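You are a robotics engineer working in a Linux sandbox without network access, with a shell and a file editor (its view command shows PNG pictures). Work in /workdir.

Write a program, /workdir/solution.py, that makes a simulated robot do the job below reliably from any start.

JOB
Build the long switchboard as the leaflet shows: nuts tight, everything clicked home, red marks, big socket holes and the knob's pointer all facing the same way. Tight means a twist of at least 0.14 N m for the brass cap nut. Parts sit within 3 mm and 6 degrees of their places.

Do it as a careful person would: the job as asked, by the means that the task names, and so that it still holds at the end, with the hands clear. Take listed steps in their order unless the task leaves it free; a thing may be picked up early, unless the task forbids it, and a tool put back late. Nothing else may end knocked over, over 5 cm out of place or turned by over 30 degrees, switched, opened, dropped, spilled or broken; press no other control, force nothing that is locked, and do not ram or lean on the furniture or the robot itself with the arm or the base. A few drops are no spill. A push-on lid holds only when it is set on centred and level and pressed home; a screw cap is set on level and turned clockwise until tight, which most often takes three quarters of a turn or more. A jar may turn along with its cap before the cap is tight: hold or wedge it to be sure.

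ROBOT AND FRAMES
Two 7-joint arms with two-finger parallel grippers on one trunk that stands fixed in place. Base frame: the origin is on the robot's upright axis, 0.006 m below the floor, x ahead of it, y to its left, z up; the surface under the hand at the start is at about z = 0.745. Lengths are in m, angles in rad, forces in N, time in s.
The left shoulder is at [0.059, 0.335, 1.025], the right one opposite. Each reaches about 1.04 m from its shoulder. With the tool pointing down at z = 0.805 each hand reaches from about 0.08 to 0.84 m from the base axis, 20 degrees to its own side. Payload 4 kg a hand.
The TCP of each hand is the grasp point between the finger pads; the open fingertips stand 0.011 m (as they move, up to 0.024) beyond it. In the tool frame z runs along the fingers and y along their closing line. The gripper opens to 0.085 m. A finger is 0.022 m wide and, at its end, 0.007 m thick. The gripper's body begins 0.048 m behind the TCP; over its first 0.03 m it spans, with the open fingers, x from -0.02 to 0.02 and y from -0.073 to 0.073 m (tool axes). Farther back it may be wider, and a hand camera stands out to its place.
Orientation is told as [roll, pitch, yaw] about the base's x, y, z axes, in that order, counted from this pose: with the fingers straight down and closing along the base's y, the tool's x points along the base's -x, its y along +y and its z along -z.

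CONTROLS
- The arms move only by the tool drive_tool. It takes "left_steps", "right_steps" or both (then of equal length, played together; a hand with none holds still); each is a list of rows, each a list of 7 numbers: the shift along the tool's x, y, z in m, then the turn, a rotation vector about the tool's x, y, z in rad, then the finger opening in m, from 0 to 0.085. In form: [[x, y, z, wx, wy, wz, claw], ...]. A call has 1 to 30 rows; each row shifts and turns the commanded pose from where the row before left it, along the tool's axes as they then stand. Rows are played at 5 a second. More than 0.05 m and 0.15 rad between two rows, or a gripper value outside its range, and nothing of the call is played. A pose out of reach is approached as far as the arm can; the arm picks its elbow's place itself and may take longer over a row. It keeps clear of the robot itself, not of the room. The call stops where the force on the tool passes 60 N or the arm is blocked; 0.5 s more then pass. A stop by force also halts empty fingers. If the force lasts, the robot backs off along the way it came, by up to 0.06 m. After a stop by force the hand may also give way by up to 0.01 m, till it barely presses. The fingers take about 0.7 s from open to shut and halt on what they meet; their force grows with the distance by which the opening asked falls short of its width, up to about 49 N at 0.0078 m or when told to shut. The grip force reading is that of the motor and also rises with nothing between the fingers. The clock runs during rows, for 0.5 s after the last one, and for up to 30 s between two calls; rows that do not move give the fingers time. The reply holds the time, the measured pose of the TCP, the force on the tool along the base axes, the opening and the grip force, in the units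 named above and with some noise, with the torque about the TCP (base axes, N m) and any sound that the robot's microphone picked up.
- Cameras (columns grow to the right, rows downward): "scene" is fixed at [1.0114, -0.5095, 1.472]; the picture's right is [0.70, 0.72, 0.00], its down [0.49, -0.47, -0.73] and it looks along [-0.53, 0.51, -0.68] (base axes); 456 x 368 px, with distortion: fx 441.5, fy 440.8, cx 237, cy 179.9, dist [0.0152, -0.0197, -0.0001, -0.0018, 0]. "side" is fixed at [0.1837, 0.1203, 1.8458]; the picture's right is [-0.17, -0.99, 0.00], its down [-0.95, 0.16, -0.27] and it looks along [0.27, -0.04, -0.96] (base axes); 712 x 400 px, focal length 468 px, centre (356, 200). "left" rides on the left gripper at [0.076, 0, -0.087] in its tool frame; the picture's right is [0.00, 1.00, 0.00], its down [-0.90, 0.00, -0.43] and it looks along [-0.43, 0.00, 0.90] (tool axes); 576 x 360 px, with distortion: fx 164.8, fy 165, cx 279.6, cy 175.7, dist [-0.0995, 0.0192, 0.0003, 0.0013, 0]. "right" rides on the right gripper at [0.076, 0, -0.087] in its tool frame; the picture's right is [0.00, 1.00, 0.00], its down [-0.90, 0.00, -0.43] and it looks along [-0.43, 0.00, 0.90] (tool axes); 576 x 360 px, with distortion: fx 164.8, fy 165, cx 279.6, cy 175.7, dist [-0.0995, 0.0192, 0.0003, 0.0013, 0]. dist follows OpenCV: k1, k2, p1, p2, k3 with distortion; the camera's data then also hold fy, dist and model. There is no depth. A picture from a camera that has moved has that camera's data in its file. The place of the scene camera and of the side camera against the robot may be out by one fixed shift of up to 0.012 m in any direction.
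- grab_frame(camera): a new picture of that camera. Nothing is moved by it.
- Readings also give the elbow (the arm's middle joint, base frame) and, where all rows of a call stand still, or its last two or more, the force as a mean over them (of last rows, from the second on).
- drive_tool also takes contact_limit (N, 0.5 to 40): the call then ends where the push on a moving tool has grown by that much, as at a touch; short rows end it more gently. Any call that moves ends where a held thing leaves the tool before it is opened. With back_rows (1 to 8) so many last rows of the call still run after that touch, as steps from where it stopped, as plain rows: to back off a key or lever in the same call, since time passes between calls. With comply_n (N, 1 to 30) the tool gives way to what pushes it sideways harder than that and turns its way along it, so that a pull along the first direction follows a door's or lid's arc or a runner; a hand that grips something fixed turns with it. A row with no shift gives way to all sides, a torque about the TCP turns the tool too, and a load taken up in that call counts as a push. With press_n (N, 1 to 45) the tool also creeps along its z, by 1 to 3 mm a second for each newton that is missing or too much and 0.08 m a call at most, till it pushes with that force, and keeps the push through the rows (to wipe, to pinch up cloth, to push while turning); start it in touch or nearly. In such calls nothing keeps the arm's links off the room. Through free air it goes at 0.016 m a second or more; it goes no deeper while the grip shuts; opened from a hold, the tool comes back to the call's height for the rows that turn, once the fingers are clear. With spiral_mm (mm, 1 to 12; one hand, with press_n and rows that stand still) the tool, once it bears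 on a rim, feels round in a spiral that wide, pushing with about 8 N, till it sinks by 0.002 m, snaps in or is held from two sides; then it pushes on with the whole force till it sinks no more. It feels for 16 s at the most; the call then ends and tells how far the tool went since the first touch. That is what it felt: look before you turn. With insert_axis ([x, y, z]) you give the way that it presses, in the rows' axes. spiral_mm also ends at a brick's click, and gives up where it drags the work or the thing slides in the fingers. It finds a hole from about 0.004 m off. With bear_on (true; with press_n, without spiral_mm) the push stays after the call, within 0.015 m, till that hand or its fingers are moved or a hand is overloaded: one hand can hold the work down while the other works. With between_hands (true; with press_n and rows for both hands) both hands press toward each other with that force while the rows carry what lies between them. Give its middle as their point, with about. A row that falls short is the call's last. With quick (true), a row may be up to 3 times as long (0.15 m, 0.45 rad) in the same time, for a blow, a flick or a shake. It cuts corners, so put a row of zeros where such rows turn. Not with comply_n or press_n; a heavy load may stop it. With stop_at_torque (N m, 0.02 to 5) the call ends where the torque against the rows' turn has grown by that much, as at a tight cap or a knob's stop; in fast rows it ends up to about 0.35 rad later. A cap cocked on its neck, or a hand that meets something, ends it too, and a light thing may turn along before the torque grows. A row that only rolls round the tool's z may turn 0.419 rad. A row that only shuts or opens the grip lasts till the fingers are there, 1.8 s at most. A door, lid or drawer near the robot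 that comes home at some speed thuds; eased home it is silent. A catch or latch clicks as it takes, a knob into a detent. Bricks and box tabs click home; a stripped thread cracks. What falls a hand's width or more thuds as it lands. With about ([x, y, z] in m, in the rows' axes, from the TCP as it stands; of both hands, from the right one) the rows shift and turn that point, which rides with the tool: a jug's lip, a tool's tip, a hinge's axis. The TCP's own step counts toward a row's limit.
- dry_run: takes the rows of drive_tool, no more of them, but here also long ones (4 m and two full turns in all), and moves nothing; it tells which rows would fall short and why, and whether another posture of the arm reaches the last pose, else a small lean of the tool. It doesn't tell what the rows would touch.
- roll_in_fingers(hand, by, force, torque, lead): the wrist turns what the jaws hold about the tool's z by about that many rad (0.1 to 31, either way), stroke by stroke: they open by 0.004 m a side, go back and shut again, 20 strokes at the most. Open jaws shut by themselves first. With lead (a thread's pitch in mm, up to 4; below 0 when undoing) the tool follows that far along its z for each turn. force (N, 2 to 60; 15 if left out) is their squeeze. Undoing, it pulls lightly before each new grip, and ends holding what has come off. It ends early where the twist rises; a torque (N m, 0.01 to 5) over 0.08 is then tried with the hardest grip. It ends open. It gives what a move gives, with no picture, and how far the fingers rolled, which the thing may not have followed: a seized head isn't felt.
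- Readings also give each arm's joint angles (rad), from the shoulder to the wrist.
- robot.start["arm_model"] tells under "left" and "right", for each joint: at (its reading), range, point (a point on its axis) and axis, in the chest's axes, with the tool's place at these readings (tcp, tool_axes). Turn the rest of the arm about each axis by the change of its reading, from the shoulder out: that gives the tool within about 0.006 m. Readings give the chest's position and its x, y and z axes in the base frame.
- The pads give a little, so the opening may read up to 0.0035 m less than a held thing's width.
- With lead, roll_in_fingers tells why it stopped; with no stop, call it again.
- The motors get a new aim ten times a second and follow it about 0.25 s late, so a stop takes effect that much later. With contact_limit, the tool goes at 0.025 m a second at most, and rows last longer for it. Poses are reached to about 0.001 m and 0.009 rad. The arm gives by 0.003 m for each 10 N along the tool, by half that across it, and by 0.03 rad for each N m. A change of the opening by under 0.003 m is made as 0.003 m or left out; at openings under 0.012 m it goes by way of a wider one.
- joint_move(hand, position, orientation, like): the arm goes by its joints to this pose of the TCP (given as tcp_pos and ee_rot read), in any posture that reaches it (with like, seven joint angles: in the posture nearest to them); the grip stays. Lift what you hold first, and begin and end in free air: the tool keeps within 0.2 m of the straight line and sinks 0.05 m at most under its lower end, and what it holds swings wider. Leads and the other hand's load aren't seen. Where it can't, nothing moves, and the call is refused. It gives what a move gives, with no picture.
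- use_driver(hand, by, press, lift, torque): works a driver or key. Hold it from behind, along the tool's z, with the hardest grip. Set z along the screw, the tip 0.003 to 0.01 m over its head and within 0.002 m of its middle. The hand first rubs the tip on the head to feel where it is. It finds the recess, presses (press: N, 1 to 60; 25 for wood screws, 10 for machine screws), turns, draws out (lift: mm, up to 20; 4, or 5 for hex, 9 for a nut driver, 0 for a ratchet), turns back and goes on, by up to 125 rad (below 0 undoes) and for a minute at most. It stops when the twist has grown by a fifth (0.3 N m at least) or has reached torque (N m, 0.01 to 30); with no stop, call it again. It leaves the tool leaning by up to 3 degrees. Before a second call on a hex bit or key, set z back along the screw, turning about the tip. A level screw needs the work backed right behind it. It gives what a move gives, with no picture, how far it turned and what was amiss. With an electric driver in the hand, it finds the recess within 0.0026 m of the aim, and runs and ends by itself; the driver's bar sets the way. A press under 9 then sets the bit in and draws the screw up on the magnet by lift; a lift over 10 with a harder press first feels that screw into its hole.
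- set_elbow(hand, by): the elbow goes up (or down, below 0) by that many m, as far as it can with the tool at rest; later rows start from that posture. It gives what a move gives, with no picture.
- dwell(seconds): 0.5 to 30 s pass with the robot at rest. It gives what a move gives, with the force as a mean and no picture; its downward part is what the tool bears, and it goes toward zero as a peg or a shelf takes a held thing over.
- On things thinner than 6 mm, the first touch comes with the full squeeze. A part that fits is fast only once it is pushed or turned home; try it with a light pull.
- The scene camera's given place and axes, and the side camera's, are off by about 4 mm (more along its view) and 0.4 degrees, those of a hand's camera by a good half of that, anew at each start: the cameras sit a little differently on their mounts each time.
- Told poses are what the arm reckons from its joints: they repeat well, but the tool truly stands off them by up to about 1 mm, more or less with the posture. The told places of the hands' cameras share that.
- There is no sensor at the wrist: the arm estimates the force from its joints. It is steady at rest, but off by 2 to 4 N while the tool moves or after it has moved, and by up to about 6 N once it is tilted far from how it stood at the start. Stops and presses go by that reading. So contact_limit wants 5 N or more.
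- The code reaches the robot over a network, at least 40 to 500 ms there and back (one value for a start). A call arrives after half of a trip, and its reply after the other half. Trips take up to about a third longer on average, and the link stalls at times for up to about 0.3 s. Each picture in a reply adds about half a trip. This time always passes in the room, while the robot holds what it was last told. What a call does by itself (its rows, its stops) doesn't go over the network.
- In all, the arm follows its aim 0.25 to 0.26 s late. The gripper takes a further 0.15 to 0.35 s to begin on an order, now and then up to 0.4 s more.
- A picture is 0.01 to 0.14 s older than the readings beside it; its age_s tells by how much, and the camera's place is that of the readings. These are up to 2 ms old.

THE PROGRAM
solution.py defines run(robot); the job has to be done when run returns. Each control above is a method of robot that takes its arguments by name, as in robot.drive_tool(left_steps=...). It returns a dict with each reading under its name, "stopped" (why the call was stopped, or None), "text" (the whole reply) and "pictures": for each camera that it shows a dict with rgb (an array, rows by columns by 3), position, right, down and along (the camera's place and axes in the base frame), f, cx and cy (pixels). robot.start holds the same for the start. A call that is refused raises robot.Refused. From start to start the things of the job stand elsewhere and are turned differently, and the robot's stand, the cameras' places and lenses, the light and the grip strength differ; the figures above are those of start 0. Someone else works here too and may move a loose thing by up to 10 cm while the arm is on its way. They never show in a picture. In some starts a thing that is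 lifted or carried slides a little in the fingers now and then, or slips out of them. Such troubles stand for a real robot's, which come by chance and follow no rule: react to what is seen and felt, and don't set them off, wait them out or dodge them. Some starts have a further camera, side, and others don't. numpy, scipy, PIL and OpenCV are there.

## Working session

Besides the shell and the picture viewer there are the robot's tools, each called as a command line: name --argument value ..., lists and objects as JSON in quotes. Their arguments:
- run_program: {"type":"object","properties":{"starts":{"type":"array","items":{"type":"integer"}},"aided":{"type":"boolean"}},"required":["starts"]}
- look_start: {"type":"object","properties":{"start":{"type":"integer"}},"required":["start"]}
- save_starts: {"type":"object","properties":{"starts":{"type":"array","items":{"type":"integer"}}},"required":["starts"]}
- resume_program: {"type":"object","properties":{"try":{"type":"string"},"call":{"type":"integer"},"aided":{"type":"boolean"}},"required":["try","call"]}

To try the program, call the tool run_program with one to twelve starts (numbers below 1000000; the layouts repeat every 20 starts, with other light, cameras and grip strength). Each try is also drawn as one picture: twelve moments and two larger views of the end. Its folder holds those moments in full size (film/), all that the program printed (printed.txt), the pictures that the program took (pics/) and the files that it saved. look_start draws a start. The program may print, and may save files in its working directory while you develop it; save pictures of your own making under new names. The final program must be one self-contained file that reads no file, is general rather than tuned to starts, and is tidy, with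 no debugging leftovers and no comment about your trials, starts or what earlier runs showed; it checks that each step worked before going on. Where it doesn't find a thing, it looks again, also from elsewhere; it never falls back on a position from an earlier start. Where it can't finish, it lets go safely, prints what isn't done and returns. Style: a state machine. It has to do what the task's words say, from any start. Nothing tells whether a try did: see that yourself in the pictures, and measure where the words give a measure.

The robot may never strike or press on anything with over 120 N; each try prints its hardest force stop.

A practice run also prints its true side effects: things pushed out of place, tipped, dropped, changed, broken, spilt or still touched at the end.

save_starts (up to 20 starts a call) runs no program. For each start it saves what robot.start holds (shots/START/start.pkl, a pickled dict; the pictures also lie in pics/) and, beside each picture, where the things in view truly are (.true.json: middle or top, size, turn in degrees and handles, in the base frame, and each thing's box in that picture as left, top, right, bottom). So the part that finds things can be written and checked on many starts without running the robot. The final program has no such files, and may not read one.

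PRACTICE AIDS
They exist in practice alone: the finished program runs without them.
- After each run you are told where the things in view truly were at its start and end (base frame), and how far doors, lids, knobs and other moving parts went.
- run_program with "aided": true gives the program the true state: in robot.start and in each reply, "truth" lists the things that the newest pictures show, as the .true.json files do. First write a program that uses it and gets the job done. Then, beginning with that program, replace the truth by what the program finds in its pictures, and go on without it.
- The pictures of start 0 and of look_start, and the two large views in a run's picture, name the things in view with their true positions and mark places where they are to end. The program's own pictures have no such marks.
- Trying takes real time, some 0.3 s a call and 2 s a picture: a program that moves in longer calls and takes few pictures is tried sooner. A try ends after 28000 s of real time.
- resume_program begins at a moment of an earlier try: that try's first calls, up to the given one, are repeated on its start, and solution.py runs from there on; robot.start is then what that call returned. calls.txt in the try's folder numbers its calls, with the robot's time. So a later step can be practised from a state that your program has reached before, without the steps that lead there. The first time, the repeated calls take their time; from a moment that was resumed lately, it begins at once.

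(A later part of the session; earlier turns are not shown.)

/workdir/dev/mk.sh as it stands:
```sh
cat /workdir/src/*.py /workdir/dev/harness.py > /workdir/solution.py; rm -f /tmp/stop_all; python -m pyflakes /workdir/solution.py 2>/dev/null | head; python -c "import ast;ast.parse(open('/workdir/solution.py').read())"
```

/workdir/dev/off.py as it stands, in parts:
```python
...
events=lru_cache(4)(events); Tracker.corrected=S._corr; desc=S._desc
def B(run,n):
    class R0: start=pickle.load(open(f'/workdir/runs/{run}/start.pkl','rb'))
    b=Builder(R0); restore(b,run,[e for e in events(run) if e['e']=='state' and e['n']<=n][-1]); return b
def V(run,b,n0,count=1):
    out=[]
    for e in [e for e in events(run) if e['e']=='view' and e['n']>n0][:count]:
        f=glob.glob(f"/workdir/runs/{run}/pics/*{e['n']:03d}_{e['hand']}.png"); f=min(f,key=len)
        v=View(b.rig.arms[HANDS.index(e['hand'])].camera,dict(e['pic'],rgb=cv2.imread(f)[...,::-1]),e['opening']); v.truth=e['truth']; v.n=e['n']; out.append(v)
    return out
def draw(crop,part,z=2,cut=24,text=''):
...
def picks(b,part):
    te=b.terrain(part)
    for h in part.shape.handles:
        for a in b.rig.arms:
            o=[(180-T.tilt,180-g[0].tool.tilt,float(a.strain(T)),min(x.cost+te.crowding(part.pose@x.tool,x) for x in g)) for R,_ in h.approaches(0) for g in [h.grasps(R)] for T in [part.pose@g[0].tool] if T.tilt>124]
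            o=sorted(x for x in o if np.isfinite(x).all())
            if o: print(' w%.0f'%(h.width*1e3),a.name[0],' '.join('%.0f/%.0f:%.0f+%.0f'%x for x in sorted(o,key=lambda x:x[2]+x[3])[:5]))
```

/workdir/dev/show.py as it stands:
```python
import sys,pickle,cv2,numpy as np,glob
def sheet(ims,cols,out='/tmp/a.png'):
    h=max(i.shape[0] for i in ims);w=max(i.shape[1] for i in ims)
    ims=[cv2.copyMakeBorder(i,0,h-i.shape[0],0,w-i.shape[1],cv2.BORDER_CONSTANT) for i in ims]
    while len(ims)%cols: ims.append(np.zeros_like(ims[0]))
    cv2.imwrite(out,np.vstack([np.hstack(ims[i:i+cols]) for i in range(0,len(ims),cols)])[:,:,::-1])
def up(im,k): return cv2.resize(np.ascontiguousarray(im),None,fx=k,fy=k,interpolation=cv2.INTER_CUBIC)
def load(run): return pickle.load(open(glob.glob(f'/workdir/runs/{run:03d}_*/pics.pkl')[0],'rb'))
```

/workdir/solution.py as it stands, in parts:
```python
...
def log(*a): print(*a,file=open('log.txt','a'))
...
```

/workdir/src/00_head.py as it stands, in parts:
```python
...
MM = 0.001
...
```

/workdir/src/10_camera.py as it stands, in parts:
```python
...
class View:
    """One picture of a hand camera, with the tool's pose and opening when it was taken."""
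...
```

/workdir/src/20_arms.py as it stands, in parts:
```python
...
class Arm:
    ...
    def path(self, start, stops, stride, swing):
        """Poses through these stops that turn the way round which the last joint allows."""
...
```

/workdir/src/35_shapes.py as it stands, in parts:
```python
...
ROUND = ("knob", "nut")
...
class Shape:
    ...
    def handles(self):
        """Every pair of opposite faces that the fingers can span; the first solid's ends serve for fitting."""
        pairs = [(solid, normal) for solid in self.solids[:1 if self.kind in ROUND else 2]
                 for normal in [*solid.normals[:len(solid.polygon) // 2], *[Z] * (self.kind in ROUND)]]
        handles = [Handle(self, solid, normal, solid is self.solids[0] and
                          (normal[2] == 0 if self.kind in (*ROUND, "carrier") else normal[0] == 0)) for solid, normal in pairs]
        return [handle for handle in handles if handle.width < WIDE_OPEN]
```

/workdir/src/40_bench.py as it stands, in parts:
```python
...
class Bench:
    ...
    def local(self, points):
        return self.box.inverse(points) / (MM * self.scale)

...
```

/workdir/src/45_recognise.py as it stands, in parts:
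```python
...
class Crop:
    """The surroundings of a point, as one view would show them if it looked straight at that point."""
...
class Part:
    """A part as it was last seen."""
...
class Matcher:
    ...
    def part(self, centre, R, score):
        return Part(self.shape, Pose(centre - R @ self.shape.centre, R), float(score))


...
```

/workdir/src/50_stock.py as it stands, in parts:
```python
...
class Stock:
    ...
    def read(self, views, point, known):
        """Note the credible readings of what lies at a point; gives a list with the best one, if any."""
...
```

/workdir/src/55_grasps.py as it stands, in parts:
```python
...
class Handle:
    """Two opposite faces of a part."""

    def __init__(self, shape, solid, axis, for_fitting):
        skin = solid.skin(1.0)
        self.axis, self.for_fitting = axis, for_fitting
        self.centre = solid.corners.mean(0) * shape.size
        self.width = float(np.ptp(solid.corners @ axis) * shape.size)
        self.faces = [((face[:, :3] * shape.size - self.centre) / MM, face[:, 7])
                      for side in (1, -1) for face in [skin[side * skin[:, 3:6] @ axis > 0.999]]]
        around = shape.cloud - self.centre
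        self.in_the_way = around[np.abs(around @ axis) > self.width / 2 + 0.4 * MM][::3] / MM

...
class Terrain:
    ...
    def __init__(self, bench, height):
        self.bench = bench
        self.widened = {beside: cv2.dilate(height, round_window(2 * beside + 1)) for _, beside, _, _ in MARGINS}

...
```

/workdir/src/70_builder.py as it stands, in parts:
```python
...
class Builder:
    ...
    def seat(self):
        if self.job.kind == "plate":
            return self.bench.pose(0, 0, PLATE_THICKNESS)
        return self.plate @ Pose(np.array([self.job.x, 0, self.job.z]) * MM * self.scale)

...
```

View /tmp/a.png

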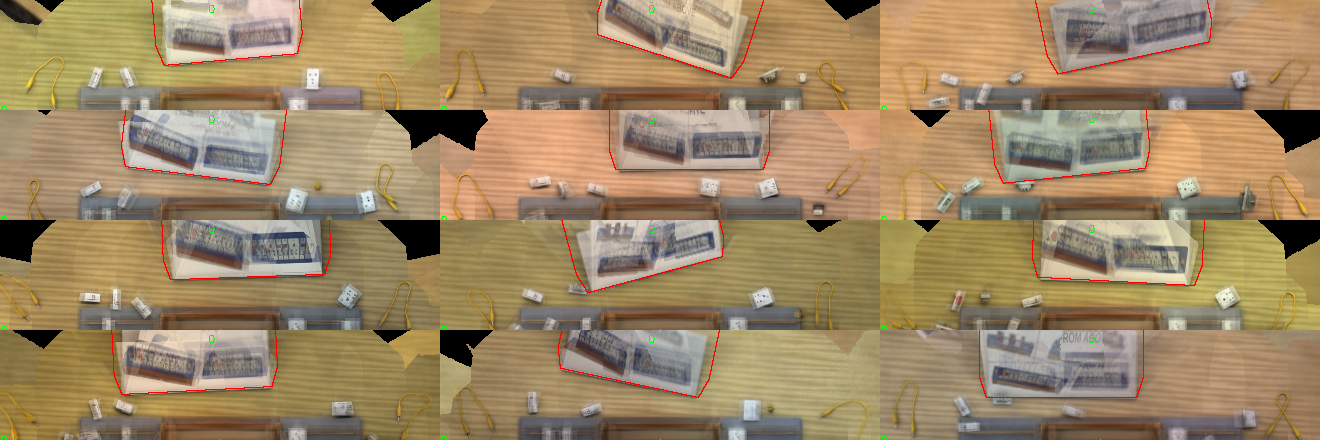

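```bash
cd /workdir && ls runs/017_start2/pics | sed -n '9,14p' | tr '\n' ' '; sed -n '1,4p' runs/017_start2/calls.txt; python - <<'EOF'
p='src/55_grasps.py'; s=open(p).read()
a=s.index('    def __init__(self, shape, solid, axis'); b=s.index('        around = shape.cloud')
s=s[:a]+'''    def __init__(self, shape, solids, axis, for_fitting):
        skin = np.vstack([solid.skin(1.0) for solid in solids])
        faces = [skin[(skin[:, 3:6] @ way > 0.999) & (skin[:, :3] @ way > np.max(skin[:, :3] @ way) - 0.5)]
                 for way in (axis, -axis)]
        first, second = (face[:, :3].mean(0) * shape.size for face in faces)
        self.axis, self.for_fitting = axis, for_fitting
        self.centre, self.width = (first + second) / 2, float((first - second) @ axis)
        self.faces = [((face[:, :3] * shape.size - self.centre) / MM, face[:, 7]) for face in faces]
'''+s[b:]
open(p,'w').write(s)
p='src/35_shapes.py'; s=open(p).read()
a=s.index('        pairs = [(solid, normal)'); b=s.index('        return [handle for handle in handles')
s=s[:a]+'''        any_side = self.kind in (*ROUND, "carrier")
        handles = [Handle(self, [solid], normal, index == 0 and (any_side or normal[0] == 0))
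                   for index, solid in enumerate(self.solids[:1 if self.kind in ROUND else 2])
                   for normal in solid.normals[:len(solid.polygon) // 2]]
        handles.append(Handle(self, self.solids, Z, False))
'''+s[b:]
open(p,'w').write(s)
EOF
python dev/mock.py 017_start2 2>&1 | tail -5; python dev/mock.py 017_start16 2>&1 | tail -5; python dev/mock.py 017_start18 2>&1 | tail -5
```

```text
002_left.json 002_left.png 003_right.json 003_right.png 008_left.json 008_left.png 1 3.6 s drive_tool
2 3.8 s grab_frame
3 4.1 s grab_frame
4 5.4 s drive_tool
The switchboard is built.
robot s 745.9000000000015 calls 584 cpu 12.832331799
The switchboard is built.
robot s 646.9000000000013 calls 504 cpu 12.647658353
The switchboard is built.
robot s 761.6000000000017 calls 591 cpu 15.061272531
```

```bash
cd /workdir && ls runs/017_start2/pics | grep png | tr '\n' ' ' | sed 's/.png//g; s/_left/l/g; s/_right/r/g'; cd dev; python -c "
from off import *
print([e['n'] for e in events('017_start2') if e['e']=='view'])"
```

```text
000l 000r 000_scene 000_side 002l 003r 008l 011l 013l 016l 021r 023r 026r 028r 031r 043l 055l 056r 058l 059r 061l 063r 065l 066r 069l 070r 072l 073r 075l 076r 079l 080r 082l 083r 089r 091r [2, 3, 7, 9, 11, 13, 17, 19, 21, 23, 25, 35, 44, 45, 47, 48, 50, 51, 53, 54, 56, 57, 59, 60, 62, 63, 65, 66, 68, 69, 73, 75]
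```

```bash
cd /workdir && python - <<'EOF'
p='dev/off.py'; s=open(p).read()
a=s.index("    for e in [e for e in events(run) if e['e']=='view'"); b=s.index("        v=View(")
s=s[:a]+'''    E=[e for e in events(run) if e['e']=='view']; F=sorted(glob.glob(f"/workdir/runs/{run}/pics/*.png"),key=lambda f:int(os.path.basename(f).split('_')[0]))[-len(E):]
    for e,f in [(e,f) for e,f in zip(E,F) if e['n']>n0][:count]:
'''+s[b:]
open(p,'w').write(s)
EOF
sh dev/mk.sh
```

```text
(no output)
```

run_program --starts '[2,18,0]' --aided true

```text
start 2: the program ran to its end; ended at 1402 s after 724 calls; force stops 0; side effects: none; picture: runs/019_start2/film.png
truly, at the start (base frame, m): long cover plate middle [0.442, -0.035, 0.77], turned -86.0 degrees; brass cap nut middle [0.669, -0.278, 0.749], turned 149.0 degrees; brass cap nut middle [0.669, -0.341, 0.749], turned -121.0 degrees; clip-in socket middle [0.571, -0.26, 0.767], turned -86.0 degrees; clip-in socket middle [0.629, -0.436, 0.766], turned 166.0 degrees; clip-in switch middle [0.523, 0.366, 0.768], turned -86.0 degrees; clip-in switch middle [0.625, 0.254, 0.754], turned 82.0 degrees; clip-in switch middle [0.531, 0.257, 0.768], turned -86.0 degrees; clip-in switch middle [0.611, 0.32, 0.754], turned 108.0 degrees; clip-in switch middle [0.508, 0.434, 0.754], turned -12.0 degrees; fuse holder middle [0.347, 0.34, 0.765], turned -65.0 degrees; pilot lamp module middle [0.365, 0.268, 0.766], turned 164.0 degrees; fan speed module middle [0.524, -0.417, 0.771], turned -108.0 degrees; fuse carrier middle [0.359, -0.189, 0.749], turned -79.0 degrees; fan speed knob middle [0.483, -0.318, 0.762], turned -9.0 degrees; long varnished back box middle [0.553, -0.026, 0.784], turned -86.0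 degrees
truly, at the end (base frame, m): long cover plate middle [0.554, -0.026, 0.802], turned -86.0 degrees; brass cap nut middle [0.54, 0.139, 0.81], turned -15.0 degrees; brass cap nut middle [0.567, -0.19, 0.81], turned 30.0 degrees; clip-in socket middle [0.558, -0.083, 0.798], turned -86.0 degrees; clip-in socket middle [0.551, 0.009, 0.798], turned -86.0 degrees; clip-in switch middle [0.56, -0.117, 0.799], turned -85.0 degrees; clip-in switch middle [0.547, 0.066, 0.799], turned -86.0 degrees; clip-in switch middle [0.555, -0.049, 0.799], turned -86.0 degrees; clip-in switch middle [0.548, 0.043, 0.799], turned -86.0 degrees; clip-in switch middle [0.554, -0.026, 0.799], turned -86.0 degrees; fuse holder middle [0.543, 0.111, 0.798], turned -85.0 degrees; pilot lamp module middle [0.545, 0.089, 0.799], turned 94.0 degrees; fan speed module middle [0.563, -0.151, 0.804], turned -86.0 degrees; fuse carrier middle [0.543, 0.111, 0.808], turned -85.0 degrees; fan speed knob middle [0.563, -0.151, 0.817], turned -86.0 degrees; yellow link plug middle [0.499, 0.49, 0.747], turned 83.0 degrees
The switchboard is built.

start 18: the program ran to its end; ended at 2124 s after 1077 calls; force stops 0; side effects: none; picture: runs/019_start18/film.png
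truly, at the start (base frame, m): long cover plate middle [0.371, -0.024, 0.766], turned -89.0 degrees; brass cap nut middle [0.55, -0.272, 0.747], turned -4.0 degrees; brass cap nut middle [0.533, -0.32, 0.758], turned -77.0 degrees; clip-in socket middle [0.478, -0.242, 0.763], turned -89.0 degrees; clip-in socket middle [0.406, -0.419, 0.761], turned -35.0 degrees; clip-in switch middle [0.472, 0.346, 0.764], turned -89.0 degrees; clip-in switch middle [0.569, 0.329, 0.751], turned 73.0 degrees; clip-in switch middle [0.534, 0.256, 0.763], turned 85.0 degrees; clip-in switch middle [0.473, 0.192, 0.764], turned -89.0 degrees; clip-in switch middle [0.327, 0.28, 0.763], turned 86.0 degrees; fuse holder middle [0.464, 0.447, 0.75], turned 180.0 degrees; pilot lamp module middle [0.407, 0.431, 0.751], turned -148.0 degrees; fan speed module middle [0.574, -0.432, 0.756], turned -176.0 degrees; fuse carrier middle [0.304, -0.081, 0.758], turned -177.0 degrees; fan speed knob middle [0.52, -0.359, 0.759], turned 22.0 degrees; long varnished back box middle [0.476, -0.023, 0.779], turned -89.0 degrees
truly, at the end (base frame, m): long cover plate middle [0.476, -0.022, 0.796], turned -89.0 degrees; brass cap nut middle [0.478, -0.178, 0.804], turned -126.0 degrees; clip-in socket middle [0.476, 0.01, 0.792], turned -89.0 degrees; clip-in socket middle [0.477, -0.076, 0.792], turned -89.0 degrees; clip-in switch middle [0.476, -0.022, 0.793], turned -89.0 degrees; clip-in switch middle [0.475, 0.064, 0.793], turned -89.0 degrees; clip-in switch middle [0.477, -0.108, 0.793], turned -89.0 degrees; clip-in switch middle [0.475, 0.042, 0.793], turned -89.0 degrees; clip-in switch middle [0.476, -0.044, 0.793], turned -89.0 degrees; fuse holder middle [0.475, 0.107, 0.792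], turned 90.0 degrees; pilot lamp module middle [0.475, 0.085, 0.793], turned 90.0 degrees; fan speed module middle [0.478, -0.14, 0.798], turned -89.0 degrees; fuse carrier middle [0.475, 0.107, 0.802], turned 90.0 degrees; fan speed knob middle [0.478, -0.14, 0.81], turned -101.0 degrees; yellow link plug middle [0.512, 0.519, 0.745], turned 91.0 degrees; yellow link plug middle [0.512, 0.487, 0.745], turned 91.0 degrees
nut at -163 mm, FASTEN: it did not get tight
nut at -163 mm, FASTEN: it is not on its stud
nut at -163 mm, CHOOSE: there is no way to take it
switch at +22 mm, INSERT: it did not enter its seat
switch at +90 mm, ALIGN: it slid too far in the fingers
switch at +90 mm, INSERT: it did not enter its seat
fan at +124 mm, INSERT: it did not enter its seat
Not done: nut at -163 mm.

start 0: the program ran to its end; ended at 2216 s after 1096 calls; force stops 0; side effects: none; picture: runs/019_start0/film.png
truly, at the start (base frame, m): long cover plate middle [0.468, 0.011, 0.772], turned -85.0 degrees; brass cap nut middle [0.428, -0.356, 0.764], turned -80.0 degrees; brass cap nut middle [0.499, -0.259, 0.764], turned -59.0 degrees; clip-in socket middle [0.596, -0.209, 0.769], turned -85.0 degrees; clip-in socket middle [0.684, -0.247, 0.756], turned -88.0 degrees; clip-in switch middle [0.643, 0.302, 0.757], turned 118.0 degrees; clip-in switch middle [0.633, 0.397, 0.757], turned -106.0 degrees; clip-in switch middle [0.553, 0.297, 0.771], turned -85.0 degrees; clip-in switch middle [0.558, 0.244, 0.771], turned -85.0 degrees; clip-in switch middle [0.38, 0.179, 0.769], turned -159.0 degrees; fuse holder middle [0.42, 0.473, 0.756], turned 136.0 degrees; pilot lamp module middle [0.486, 0.415, 0.769], turned 87.0 degrees; fan speed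 module middle [0.487, -0.426, 0.768], turned -84.0 degrees; fuse carrier middle [0.367, 0.062, 0.756], turned -160.0 degrees; fan speed knob middle [0.385, -0.267, 0.753], turned 111.0 degrees; long varnished back box middle [0.577, 0.02, 0.786], turned -85.0 degrees
truly, at the end (base frame, m): long cover plate middle [0.578, 0.02, 0.804], turned -85.0 degrees; brass cap nut middle [0.564, 0.181, 0.812], turned -71.0 degrees; brass cap nut middle [0.591, -0.142, 0.812], turned -137.0 degrees; clip-in socket middle [0.575, 0.053, 0.8], turned -86.0 degrees; clip-in socket middle [0.582, -0.036, 0.8], turned -85.0 degrees; clip-in switch middle [0.643, 0.302, 0.757], turned 118.0 degrees; clip-in switch middle [0.633, 0.397, 0.757], turned -106.0 degrees; clip-in switch middle [0.554, 0.297, 0.771], turned -85.0 degrees; clip-in switch middle [0.558, 0.244, 0.771], turned -85.0 degrees; clip-in switch middle [0.381, 0.179, 0.769], turned -159.0 degrees; fuse holder middle [0.567, 0.154, 0.8], turned 94.0 degrees; pilot lamp module middle [0.569, 0.132, 0.801], turned 94.0 degrees; fan speed module middle [0.588, -0.103, 0.806], turned -85.0 degrees; fuse carrier middle [0.567, 0.154, 0.81], turned -86.0 degrees; fan speed knob middle [0.385, -0.271, 0.753], turned 84.0 degrees; yellow link plug middle [0.558, 0.518, 0.75], turned 104.0 degrees
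out of reach
switch at -90 mm, LOCATE: a pose was out of reach
switch at -90 mm, LOCATE: a pose was out of reach
switch at -90 mm, LOCATE: a pose was out of reach
switch at -68 mm, LOCATE: a pose was out of reach
switch at -68 mm, LOCATE: a pose was out of reach
switch at -68 mm, LOCATE: a pose was out of reach
switch at -68 mm, LOCATE: a pose was out of reach
switch at -68 mm, LOCATE: a pose was out of reach
switch at -68 mm, LOCATE: a pose was out of reach
switch at -68 mm, LOCATE: a pose was out of reach
switch at -68 mm, LOCATE: a pose was out of reach
switch at +0 mm, LOCATE: a pose was out of reach
switch at +0 mm, LOCATE: a pose was out of reach
switch at +0 mm, LOCATE: a pose was out of reach
switch at +0 mm, LOCATE: a pose was out of reach
switch at +0 mm, LOCATE: a pose was out of reach
switch at +0 mm, LOCATE: a pose was out of reach
switch at +0 mm, LOCATE: a pose was out of reach
switch at +0 mm, LOCATE: a pose was out of reach
switch at +22 mm, LOCATE: a pose was out of reach
switch at +22 mm, LOCATE: a pose was out of reach
switch at +22 mm, LOCATE: a pose was out of reach
switch at +22 mm, LOCATE: a pose was out of reach
switch at +22 mm, LOCATE: a pose was out of reach
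switch at +22 mm, LOCATE: a pose was out of reach
switch at +22 mm, LOCATE: a pose was out of reach
switch at +22 mm, LOCATE: a pose was out of reach
switch at +90 mm, LOCATE: a pose was out of reach
switch at +90 mm, LOCATE: a pose was out of reach
switch at +90 mm, LOCATE: a pose was out of reach
switch at +90 mm, LOCATE: a pose was out of reach
switch at +90 mm, LOCATE: a pose was out of reach
switch at +90 mm, LOCATE: a pose was out of reach
switch at +90 mm, LOCATE: a pose was out of reach
switch at +90 mm, LOCATE: a pose was out of reach
lamp at -112 mm, PICK: the fingers closed to 40 mm instead of 55 mm
lamp at -112 mm, PICK: the fingers closed to 40 mm instead of 55 mm
fan at +124 mm, ALIGN: it slipped out of the fingers
knob at +124 mm, ALIGN: it slid too far in the fingers
knob at +124 mm, ALIGN: it slid too far in the fingers
knob at +124 mm, ALIGN: it slid too far in the fingers
knob at +124 mm, ALIGN: it slid too far in the fingers
knob at +124 mm, ALIGN: it slid too far in the fingers
knob at +124 mm, ALIGN: it slid too far in the fingers
knob at +124 mm, ALIGN: it slid too far in the fingers
knob at +124 mm, ALIGN: it slid too far in the fingers
Not done: switch at -90 mm, switch at -68 mm, switch at +0 mm, switch at +22 mm, switch at +90 mm, knob at +124 mm.
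```

```bash
cd /workdir
cat > dev/sl.sh <<'EOF'
# short log: one line per pick
sed -e 's/  */ /g; s/\[ /[/g; s/ \]/]/g; s/ mm / /; s/ at / /; s/the twist at the wrist rose to the torque asked for/TIGHT/; s/the twist the wrist rose to the torque asked for/TIGHT/; s/\. / /g; s/\.\]/]/g; s/ gap5//; s/ off-\?0//; s/ th0//; s/ lean 0\/0//; s/ tilt0//g; s/ yaw-\?0>/>/g; s/feel short/fs/; s/heard //; s/ t0//g' /workdir/runs/$1/log.txt | tr '\n' '|' | sed 's/|@/\n@/g; s/| /|/g'; echo
EOF
sh dev/sl.sh 019_start2 | cut -c1-420
```

```text
 touch 0.6|touch -1.2
@3 56s CALIBRATE k1.017 missing 14 cpu 1 
@37 83s SURVEY k1.017 missing 0 cpu 14 
@68 108s plate +0 [0 -110 -30] t1 sc0 r FIT c4 w78 gap4 d6 lean 1/0 <[-1.4 -0.7 -0.2]>
@94 150s nut +163 [316 92 -52] sc457 r FIT c2 w19 d2 <[-0.5 -0.1 0.9] yaw115>|track [-1.6 -0.3 -2 -0.1 0.3 0] sc 425 before <[-1 -0 0.5] yaw113> after <[-2.6 -0.4 -1.5] yaw113>|fs 7.9|driv 3 stopped in row 5 (right hand): it sank and bears again, or is held from two sides; the commanded pose is now the measured one []|touch 3.5|roll [('fingers rolled', 17.453)]|roll TIGHT [('fingers rolled', 17.558)]|touch -1.5|touch
@144 369s nut -163 [254 95 -52] sc462 r FIT c4 w19 d2 <[-1.5 -0.2 -0.1] yaw-153>|track [-1 0.5 -1.9 0 0 -0] sc 370 before <[-1.1 0 -0.5] yaw-152 tilt1> after <[-2.1 -0.7 -2.3] yaw-152 tilt1>|fs 7.4|driv 3 stopped in row 5 (right hand): it sank and bears again, or is held from two sides; the commanded pose is now the measured one []|touch 2.8|roll [('fingers rolled', 16.406)]|roll [('fingers rolled', 15.708)]|roll TIG
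@201 619s socket -34 [406 46 -34] sc2381 r FIT c2 w56 d4 <[-0.4 0.3 -0.8] yaw0 tilt3>|track [-0.2 0 -0.2 0 -3.4 -0] sc 931 before <[-1 -0 -0.7] yaw-0 tilt4> after <[-1 -0.5 -0.8] yaw-0 tilt4>|fs 0.6|touch 0.9|snap 25
@237 671s socket +56 [229 2 -32] sc2494 r FIT c4 w56 d4 <[-0.4 0.6 -0.9]>|track [0.3 0 -2.7 -0 -1.9 -0] sc 1068 before <[-1.2 -1.2 0.2]> after <[-1.1 -1.8 -2.5]>|touch 0.7|snap 25
@273 725s switch -90 [-270 92 -40] t4 sc1583 l FIT c1 w56 d4 lean 4/0 <[0.9 -0.4 -0.4]>|track [-1.4 0 -1.7 -0 -2.6 0] sc 108 before <[-0.5 -0.5 -0.5] yaw-0 tilt4> after <[-0.6 0.4 -2.3] yaw-0 tilt4>|fs 13.3|driv 3 stopped in row 5 (left hand): it sank and bears again, or is held from two sides; the commanded pose is now the measured one []|touch 0.7|snap 25
@312 783s switch -68 [-337 82 -40] sc1570 l FIT c2 w56 d4 <[0.5 0.4 -0.5]>|track [-0.6 -0 -2.1 0 3.3 0] sc 616 before <[-0.2 0.5 -1.1]> after <[-0.2 1.6 -3.3]>|fs 12.4|driv 3 stopped in row 5 (left hand): it sank and bears again, or is held from two sides; the commanded pose is now the measured one []|touch 0.9|snap 25
@347 844s switch +0 [-454 -12 -39] sc1578 l FIT c3 w56 d4 <[-0.2 -1.5 -0.7]>|track [-0.6 0 -2.3 0 0.9 -0] sc 453 before <[0.4 -0.3 -0.2]> after <[0.4 0.4 -2.4]>|touch 1.0|snap 25
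@383 898s switch +22 [-280 -2 -26] sc1581 l FIT c5 w56 d2 <[-0.3 -0.4 -0.5]>|track [-0.7 0 -2.4 -0 1.3 0] sc 381 before <[-0.3 0.5 -0.9]> after <[-0.4 1.4 -3.3]>|fs 13.6|driv 3 stopped in row 5 (left hand): it sank and bears again, or is held from two sides; the commanded pose is now the measured one []|driv 5 stopped in row 5 (left hand): it sank and bears again, or is held from two sides; the commanded pose is now 
@425 968s switch +90 [-387 -2 -25] sc1584 l FIT c6 w56 d2 <[-0.7 -0.2 -0.4]>|track [-2.2 0 -2.1 -0 3.3 -0] sc 540 before <[-0.5 -1.1 -0.1] yaw-0 tilt1> after <[-0.7 1.6 -2.2] yaw-0 tilt1>|fs 14.2|driv 3 stopped in row 5 (left hand): it sank and bears again, or is held from two sides; the commanded pose is now the measured one []|touch 2.5|snap 25
@463 1025s holder -135 [-374 -176 -28] t5 sc1756 l FIT c1 w56 d4 lean 5/0 <[-1.4 -0.1 -0.1] yaw180>|track [1.9 0 -2.1 -0 6 -0] sc 1139 before <[-0.1 -0.5 0.5] yaw-180 tilt5> after <[-0.2 0.2 -1.5] yaw-180 tilt5>|fs 13.6|driv 3 []|touch 2.7|snap 25
@502 1095s lamp -112 [-302 -163 -28] sc1405 l FIT c1 w56 d4 <[0.2 -0.6 -0.3] yaw180>|track [-0.2 0 0.3 -0 0.2 -0] sc 611 before <[-0 -0.9 -0.8] yaw-180> after <[-0.1 -0.6 -0.5] yaw-180>|fs 5.5|touch 2.3|snap 25
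@537 1148s fan +124 [380 -56 -33] sc2528 r set c11 w45 d4 -> [360 -95] <[-0.7 0.5 -0.2]>
@564 1182s fan +124 [361 -94 -33] sc2774 r FIT c1 w56 d4 <[-0.3 0.5 -0.1]>|track [0.1 -0 -0.5 -0 -0.2 0] sc 1110 before <[-0.9 -0.1 0.1]> after <[-0.9 -0.2 -0.4]>|fs 1.5|touch 1.9|snap 35
@600 1232s knob +124 [281 -88 -39] sc695 r FIT c2 w26 d4 <[-0.7 -0.1 -0]>|track [-1.8 -0.9 -0.1 2 -4 0] sc -69 before <[-0.3 -0.5 -1.1]> after <[-1.1 0.7 -1.3]>|track [-0.1 0.4 -0.1 0 -0 3.3] sc 807 before <[-1.2 0.5 -2.4]> after <[-0.8 0.6 -2.6] yaw4>|touch 0.5|snap 25
@635 1285s carrier -135 [146 -202 -51] t90 sc913 r set c31 w28 off-6 d2 th90 lean 1/1 -> [352 -114] t90 <[-1 -1 0.5] yaw90 tilt90>
@661 1320s carrier -135 [360 -125 -40] t90 sc886 r set c25 w32 off-6 d2 th52 lean 38/52 -> [360 -95] <[-0.4 0.4 0.8] yaw16 tilt90>
@686 1355s carrier -135 [361 -95 -34] sc536 r FIT c2 w32 d4 <[0 0.3 -0.3] yaw180>|track [-2 0 -2.5 0 0 -0] sc 769 before <[-1.3 -0.4 -1.1] yaw-180> after <[-1.2 -2.3 -3.6] yaw-180>|fs 10.6|driv 3 stopped in row 5 (right hand): it sank and bears again, or is held from two sides; the commanded pose is now the measured one []|touch 2.2|snap 25
@722 1402s FINISH k1.017 missing 0 cpu 42 |
```

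```bash
cd /workdir/dev && cat > h1.py <<'EOF'
from off import *
ims=[]
for run,idx in (('019_start2',(1,3,5,8,10,13,14)),('019_start0',(1,3,5,6,7,9,-1))):
    E=[e for e in events(run) if e.get('state')=='ALIGN']
    for i in idx:
        e=E[i]; b=B(run,e['n']); v=V(run,b,e['n'])[0]; p=Part(b.plan.part.shape,v.tool@b.hold); c=Crop(b.bench,v,p.centre,held=True)
        ims.append(draw(c,p,2,20,p.kind))
sheet(ims,7)
EOF
python h1.py
```

```text
(no output)
```

View /tmp/a.png

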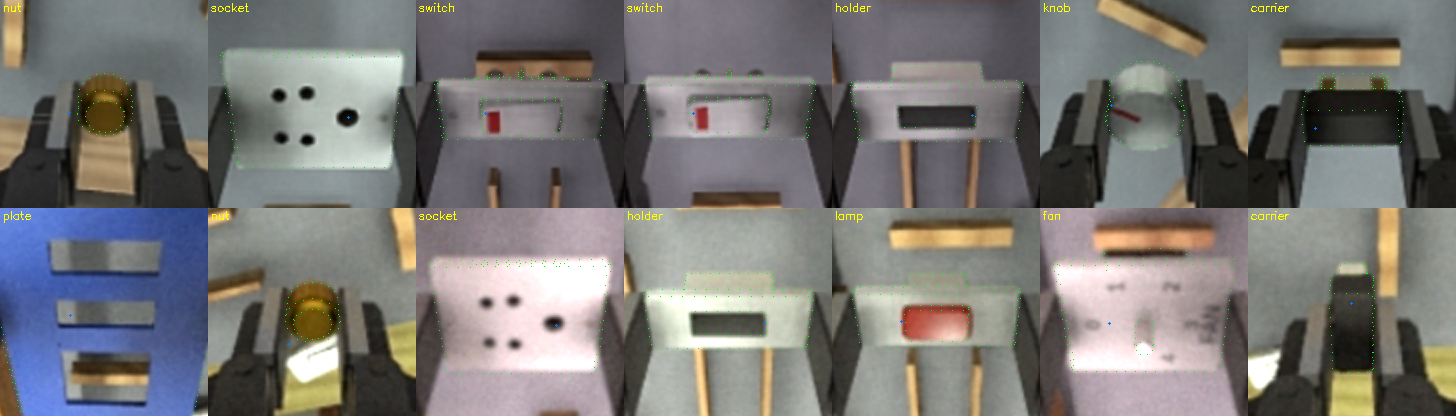

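```bash
cd /workdir && cat > dev/sl.sh <<'EOF'
# short log: one line per pick
sed -e 's/  */ /g; s/\[ /[/g; s/ \]/]/g; s/the twist at the wrist rose to the torque asked for/TIGHT/; s/ mm / /; s/ at / /; s/\. / /g; s/\.\]/]/g; s/ gap5//; s/ off-\?0//; s/ th0//; s/ lean 0\/0//; s/ tilt0//g; s/ yaw-\?0>/>/g; s/feel short/fs/; s/heard //; s/ t0//g; s/stopped in row [0-9]* ([a-z]* hand): //; s/it sank and bears again.*/sank/; s/; the commanded pose is now the measured one//; s/ \[\]//; s/\[(.fingers rolled., \([0-9]*\)[^]]*\]/\1/; s/ after <[^>]*>//; s/ before//; s/driv/spiral/' /workdir/runs/$1/log.txt | tr '\n' '|' | sed 's/|@/\n@/g; s/| /|/g'; echo
EOF
sh dev/sl.sh 019_start18 | grep -E '!!|knob' | cut -c1-520; echo; sh dev/sl.sh 019_start0 | grep -E 'lamp|fan|knob' | head -8 | cut -c1-330; sh dev/sl.sh 019_start0 | grep -m1 'out of reach' | cut -c1-330
```

```text
@173 405s nut -163 [300 -94 -38] sc438 r FIT c2 w18 d4 lean 0/1 <[-0.8 0.1 0.3] yaw-51>|track [-1.4 0.2 -3.2 -0 -0.2 -0] sc 292 <[-1.3 -0.2 0.9] yaw-62 tilt1>|fs 6.4|touch 2.8|roll the grip shut on nothing 3|roll 15|roll the grip shut on nothing 5|roll the grip shut on nothing 7|roll the grip shut on nothing 11|roll the grip shut on nothing 8|!! FASTEN @202 it did not get tight
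@227 810s nut -163 !! not found
@262 861s nut -163 [300 -122 -37] sc439 r FIT c2 w18 d4 lean 0/1 <[-1 0 0.3] yaw102>|track [-0.9 -0.5 -2 -0.1 0.3 -0] sc 273 <[-1.3 -0 0.3] yaw102 tilt1>|fs 7.2|touch -4.1|!! FASTEN @290 it is not on its stud
@296 911s nut -163 !! not found
@308 937s SURVEY k0.951 missing 0 cpu 30 |!! CHOOSE @337 there is no way to take it
@551 1278s switch +22 [-292 66 -30] sc1583 l FIT c6 w52 gap2 d4 <[0.2 -0.7 -1.6]>|track [-2.3 -0 -2.7 0 -10.7 -0] sc -213 <[-0.4 0 0.2]>|fs 16.2|spiral 3 sank|spiral 5 sank|!! INSERT @575 it did not enter its seat
@708 1518s switch +90 [1 -125 -30] sc1310 r FIT c3 w52 d4 <[-0.7 -0.5 -1.7]>|track [-3.1 0 -4.5 -0 -27.3 0] sc -373 <[-0.9 -0.6 -0.6]>|!! ALIGN @728 it slid too far in the fingers|fs 2.6
@737 1561s switch +90 [2 -126 -30] sc1195 r FIT c3 w52 d4 <[-0.4 -0.4 -1.8]>|track [-3.3 0 -1 0 -11.5 0] sc -319 <[-1 0.2 -1.6] yaw-0 tilt1>|fs 13.3|spiral 3 sank|spiral 5 sank|!! INSERT @761 it did not enter its seat|fs 2.1
@888 1819s fan +124 [430 97 -43] sc2843 r FIT c1 w52 d4 <[-0.8 1.3 -0.8] yaw1>|track [-0.1 0 -0.1 0 -0.5 0] sc 314 <[-0.9 -0 -0.7] yaw1>|fs 15.8|spiral 3 sank|spiral 5 sank|!! INSERT @911 it did not enter its seat
@965 1955s knob +124 [353 41 -38] sc686 r FIT c3 w24 off6 d4 <[-0.7 1 -1.1] yaw1>|track [-1.2 0.2 -0.1 -0.9 -5.7 0] sc -54 <[-1.2 0.1 -0.9] yaw1>|fs 11.1|spiral 3 sank|spiral 5 sank|track [-0.9 -1 0.3 0 0.1 10.2] sc 828 <[0.5 0.7 -2.6] yaw-3>|track [-0.2 0.4 0.6 0 0 2.4] sc 819 <[-0.5 0.7 -2.6] yaw6>|touch 2.2|snap 25

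@605 1350s lamp -112 [-404 -58 -27] sc1396 l FIT c7 w55 d2 lean 0/1 <[2.6 0.5 -0.2] yaw-0 tilt3>|!! PICK @617 the fingers closed to 40 instead of 55 mm
@628 1385s lamp -112 [-403 -58 -27] sc1445 l FIT c7 w55 d2 lean 0/1 <[2.3 -0.3 -0.3] yaw-1 tilt3>|!! PICK @639 the fingers closed to 40 instead of 55 mm
@649 1424s lamp -112 [-404 -59 -27] sc1428 l set c13 w22 d4 -> [-60 -95] <[1 0.6 -0.6] yaw-180 tilt3>|fs 4.3
@675 1470s lamp -112 [-60 -96 -29] sc1365 l FIT c5 w55 d2 lean 0/1 <[0.4 0.1 -1.2] yaw-180>|track [-0.9 -0 -1.7 -0 -0.2 0] sc 35 <[0.2 0.3 -1.1] yaw180 tilt1>|touch 1.4|snap 25
@713 1532s fan +124 [439 -126 -39] t22 sc2499 r FIT c2 w55 d4 lean 22/1 <[-0.6 -0.7 -0.3] yaw-1 tilt23>|!! ALIGN @733 it slipped out of the fingers
@737 1567s fan +124 [450 -116 -45] sc2607 r FIT c1 w55 d4 lean 0/1 <[-0.5 -0.9 -0.9] yaw-1>|track [-0.2 -0 0.1 0 -0.7 -0] sc -551 <[-0.7 -0.8 -1] yaw-0 tilt1>|fs 14.9|spiral 3 sank|touch 1.7|snap 25
@773 1634s knob +124 [272 -216 -50] sc811 r FIT c1 w26 d4 lean 0/1 <[-0.5 -1 0.2] yaw2>|track [4.3 4.3 -1.7 -26.9 26.9 -0] sc -135 <[-0.6 0.1 -1.2] yaw2 tilt1>|!! ALIGN @792 it slid too far in the fingers|fs 1.1
@801 1687s knob +124 [272 -216 -50] sc827 r FIT c2 w26 off-6 d4 lean 0/1 <[-0.6 -1 0.3]>|track [2.7 2.7 -1.2 -20.8 20.8 0] sc -56 <[-0.4 -0.4 0.3] yaw1 tilt1>|!! ALIGN @821 it slid too far in the fingers|fs 1.9
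@290 881s socket +56 [275 86 -45] sc2826 r FIT c5 w55 d4 lean 0/1 <[0.3 -0.7 -1.1]>|track [-0.6 0 -1.1 -0 0 -0] sc 980 <[0.2 -1.1 0.1] yaw-0 tilt1>|fs 13.0|spiral 3 sank|touch -0.4|snap 35|!! LOCATE @330 a pose was out of reach
```

```bash
cd /workdir && cat > dev/cl.sh <<'EOF'
awk -v a=$2 -v b=$3 '$1>=a && $1<=b' /workdir/runs/$1/calls.log | sed -e "s/  */ /g; s/\[ /[/g; s/ \]/]/g; s/\. / /g; s/\.\]/]/g; s/ drive//; s/{'quick': True}/Q/; s/{'contact_limit': \([0-9]*\).0}/C\1/; s/stopped in row [0-9]* ([a-z]* hand): //; s/the force on the tool changed.*/TOUCH/; s/it sank and.*/sank/; ${4:-s/ q \[[^]]*\]//}"
EOF
sh dev/cl.sh 019_start18 198 225 | grep -v ' 3 \[' | cut -c1-210; echo; sh dev/cl.sh 019_start18 286 293; echo; sh dev/cl.sh 019_start0 332 346 s/x/x/ | sed -n '3,8p'
```

```text
198 424.7 r 4 [473.5 132.9 865.2] [0.4 0.4 -128.2] w 0.0168 F [-1.1, -0.8, -2.3] 
199 425.7 r 2 [472.6 132.9 850.7] [0.4 0.4 -128.2] w 0.0168 F [-1.3, -0.6, -1.3] 
200 428.0 r 8 C6 [472.7 133 835.1] [0.4 0.4 -128.2] w 0.0168 F [-1.5, -0.3, 1.3] TOUCH
202 430.8 r 2 [472.3 133.2 860] [0.4 0.1 -128.2] w 0.0276 F [-1.3, 0.1, -0.6] 
204 434.4 r 6 [472.5 132.3 849.9] [0.5 0 -88.7] w 0.0015 F [-1.6, -0.1, -0.3] 
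205 436.5 r 8 C6 [471.9 132.3 837.7] [0.5 0 -88.8] w 0.0015 F [-1.3, -0.3, 0.3] TOUCH
206 437.6 r 2 [471.7 132.2 842.9] [0.5 0 -88.8] w 0.0015 F [-1.4, -0.1, -2.2] 
208 440.4 r 2 [471.1 132.2 827.1] [0.1 -0.4 -88.8] w 0.0297 F [-0.1, 0.2, 0.5] 
209 463.8 roll_ r 0 {'by': 20.0, 'force': 15.0, 'torque': 0.28, 'lead': 0.8} [471.6 131 825.9] [0 -0.1 -129.1] w 0.0039 F [-0.6, -0.8, -1.3] the grip shut on nothing
211 466.9 r 2 [471.8 133.1 827.6] [0 -0.1 -129.1] w 0.03 F [-2.4, -0.2, -2.1] 
212 529.2 roll_ r 0 {'by': 20.0, 'force': 15.0, 'torque': 0.28, 'lead': 0.8} [474 131.4 827.6] [0 0.6 50.2] w 0.0129 F [-1.2, -0.8, 0.2] 
214 532.0 r 2 [471.7 132.1 828.2] [-0.1 -0.2 50.1] w 0.03 F [-1.4, -0.8, -1.0] 
215 599.5 roll_ r 0 {'by': 20.0, 'force': 15.0, 'torque': 0.28, 'lead': 0.8} [474.6 133.7 831.1] [-0.5 -0.4 127.5] w 0.0 F [-2.3, -0.4, -0.7] the grip shut on nothing
217 602.5 r 2 [471.8 132.1 827.2] [-0.1 0.2 127.5] w 0.03 F [-0.6, 0.0, -0.7] 
218 654.6 roll_ r 0 {'by': 20.0, 'force': 15.0, 'torque': 0.28, 'lead': 0.8} [473.1 133.5 831] [-0.4 -0.5 -137.6] w 0.0 F [-1.1, -0.5, 0.6] the grip shut on nothing
220 657.3 r 2 [472.1 132.4 827.9] [0.1 0.1 -137.6] w 0.03 F [-0.9, 0.0, 0.1] 
221 725.7 roll_ r 0 {'by': 20.0, 'force': 15.0, 'torque': 0.28, 'lead': 0.8} [472.8 131.3 831] [0.3 -0.5 170.5] w 0.0 F [-1.4, -0.2, -0.4] the grip shut on nothing
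223 728.6 r 2 [472.2 132.3 827.9] [-0.1 -0.2 170.5] w 0.03 F [-2.0, -0.7, -0.4] 
224 794.2 roll_ r 0 {'by': 20.0, 'force': 15.0, 'torque': 0.28, 'lead': 0.8} [472.9 132.4 831.1] [-0.5 0.2 -152.5] w 0.0 F [-1.1, -0.4, 0.2] the grip shut on nothing
225 795.6 r 4 [473.1 132.7 831.1] [-0.6 0.2 -152.5] w 0.0 F [-0.9, 0.0, -0.5] 

286 881.6 r 4 [472.6 133.2 864] [0.4 0.4 -122.3] w 0.0177 F [-1.7, -0.7, -0.8] 
287 882.6 r 2 [472.5 133.7 849.3] [0.3 0.4 -122.3] w 0.0177 F [-1.0, 0.4, -0.6] 
288 884.9 r 8 C6 [472.8 133.6 834.8] [0.3 0.4 -122.3] w 0.0177 F [-1.1, -1.1, 1.3] TOUCH
289 886.5 r 3 [472.8 133.6 834.8] [0.3 0.4 -122.3] w 0.0276 F [-1.0, -1.0, 0.6] 
290 887.6 r 2 [472 134.1 859.6] [0.3 0.4 -122.3] w 0.0276 F [-2.0, 0.1, -1.4] 
291 889.4 r 3 [472.7 133.5 859.6] [0.3 0.4 -122.3] w 0.0012 F [-1.9, 0.4, -1.8] 
292 891.3 r 6 [471.3 133.1 849.2] [0.7 0.1 -88.9] w 0.0012 F [-1.0, -0.5, -0.1] 
293 893.9 r 8 C6 [472.7 132.6 830.8] [0.7 0 -88.9] w 0.0 F [-1.2, -1.0, 0.9] TOUCH

334 944.7 l 2 Q [739.6 480.3 963.8] [-0.8 -0.1 81] w 0.0851 F [0.3, 1.8, -0.2] q [-0.222, 1.22, -0.112, 0.019, 0.108, 1.89, 1.946] 
335 945.9 l 2 Q [739 481.1 963.8] [-0.7 0.1 81.1] w 0.0851 F [-1.9, 1.6, 0.9] q [-0.225, 1.22, -0.113, 0.019, 0.106, 1.892, 1.946] 
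336 949.4 l 2 Q [738.4 479.7 962.4] [-0.4 -0.1 80.1] w 0.0851 F [-1.6, 2.7, 1.4] q [-0.22, 1.222, -0.15, 0.019, 0.148, 1.892, 1.96] 
337 951.4 l 4 [738.4 479.4 962.6] [-0.4 -0.3 80.1] w 0.0851 F [-4.1, 0.7, -0.7] q [-0.22, 1.21, -0.147, 0.047, 0.147, 1.876, 1.957] 
338 952.5 l 2 [738.4 479.4 962.7] [-0.4 -0.3 80.1] w 0.0851 F [-4.2, 0.7, -0.7] q [-0.22, 1.21, -0.147, 0.047, 0.147, 1.876, 1.957] 
339 956.6 l 2 Q [739.3 480.2 961.6] [-0.4 -0.5 81] w 0.0851 F [-2.2, 2.6, 0.3] q [-0.216, 1.22, 0.072, 0.021, -0.065, 1.892, 1.948] 
```

```bash
cd /workdir/dev && python - <<'EOF'
from off import *
run='019_start18'; ims=[]
for n in (227,296):
    b=B(run,n); 
    for v in V(run,b,n,3): ims.append(draw(Crop(b.bench,v,b.seat.p),None,2,14,str(n)))
sheet(ims,6)
for n in (227,262,296,308):
    print(n,{tuple(b.bench.local(np.array(t['centre'])).round().tolist())+(t['tilt'],) for v in V(run,b,n,3 if n<300 else 18) for t in v.truth if 'nut' in t['name']})
EOF
```

```text
227 {(163.0, -0.0, 10.0, 0), (-151.0, 34.0, 12.0, 90)}
262 {(163.0, -0.0, 10.0, 0), (300.0, -121.0, -38.0, 0)}
296 {(-201.0, -9.0, -38.0, 0), (163.0, -0.0, 10.0, 0)}
308 {(-201.0, -9.0, -38.0, 0), (163.0, -0.0, 10.0, 0)}
```

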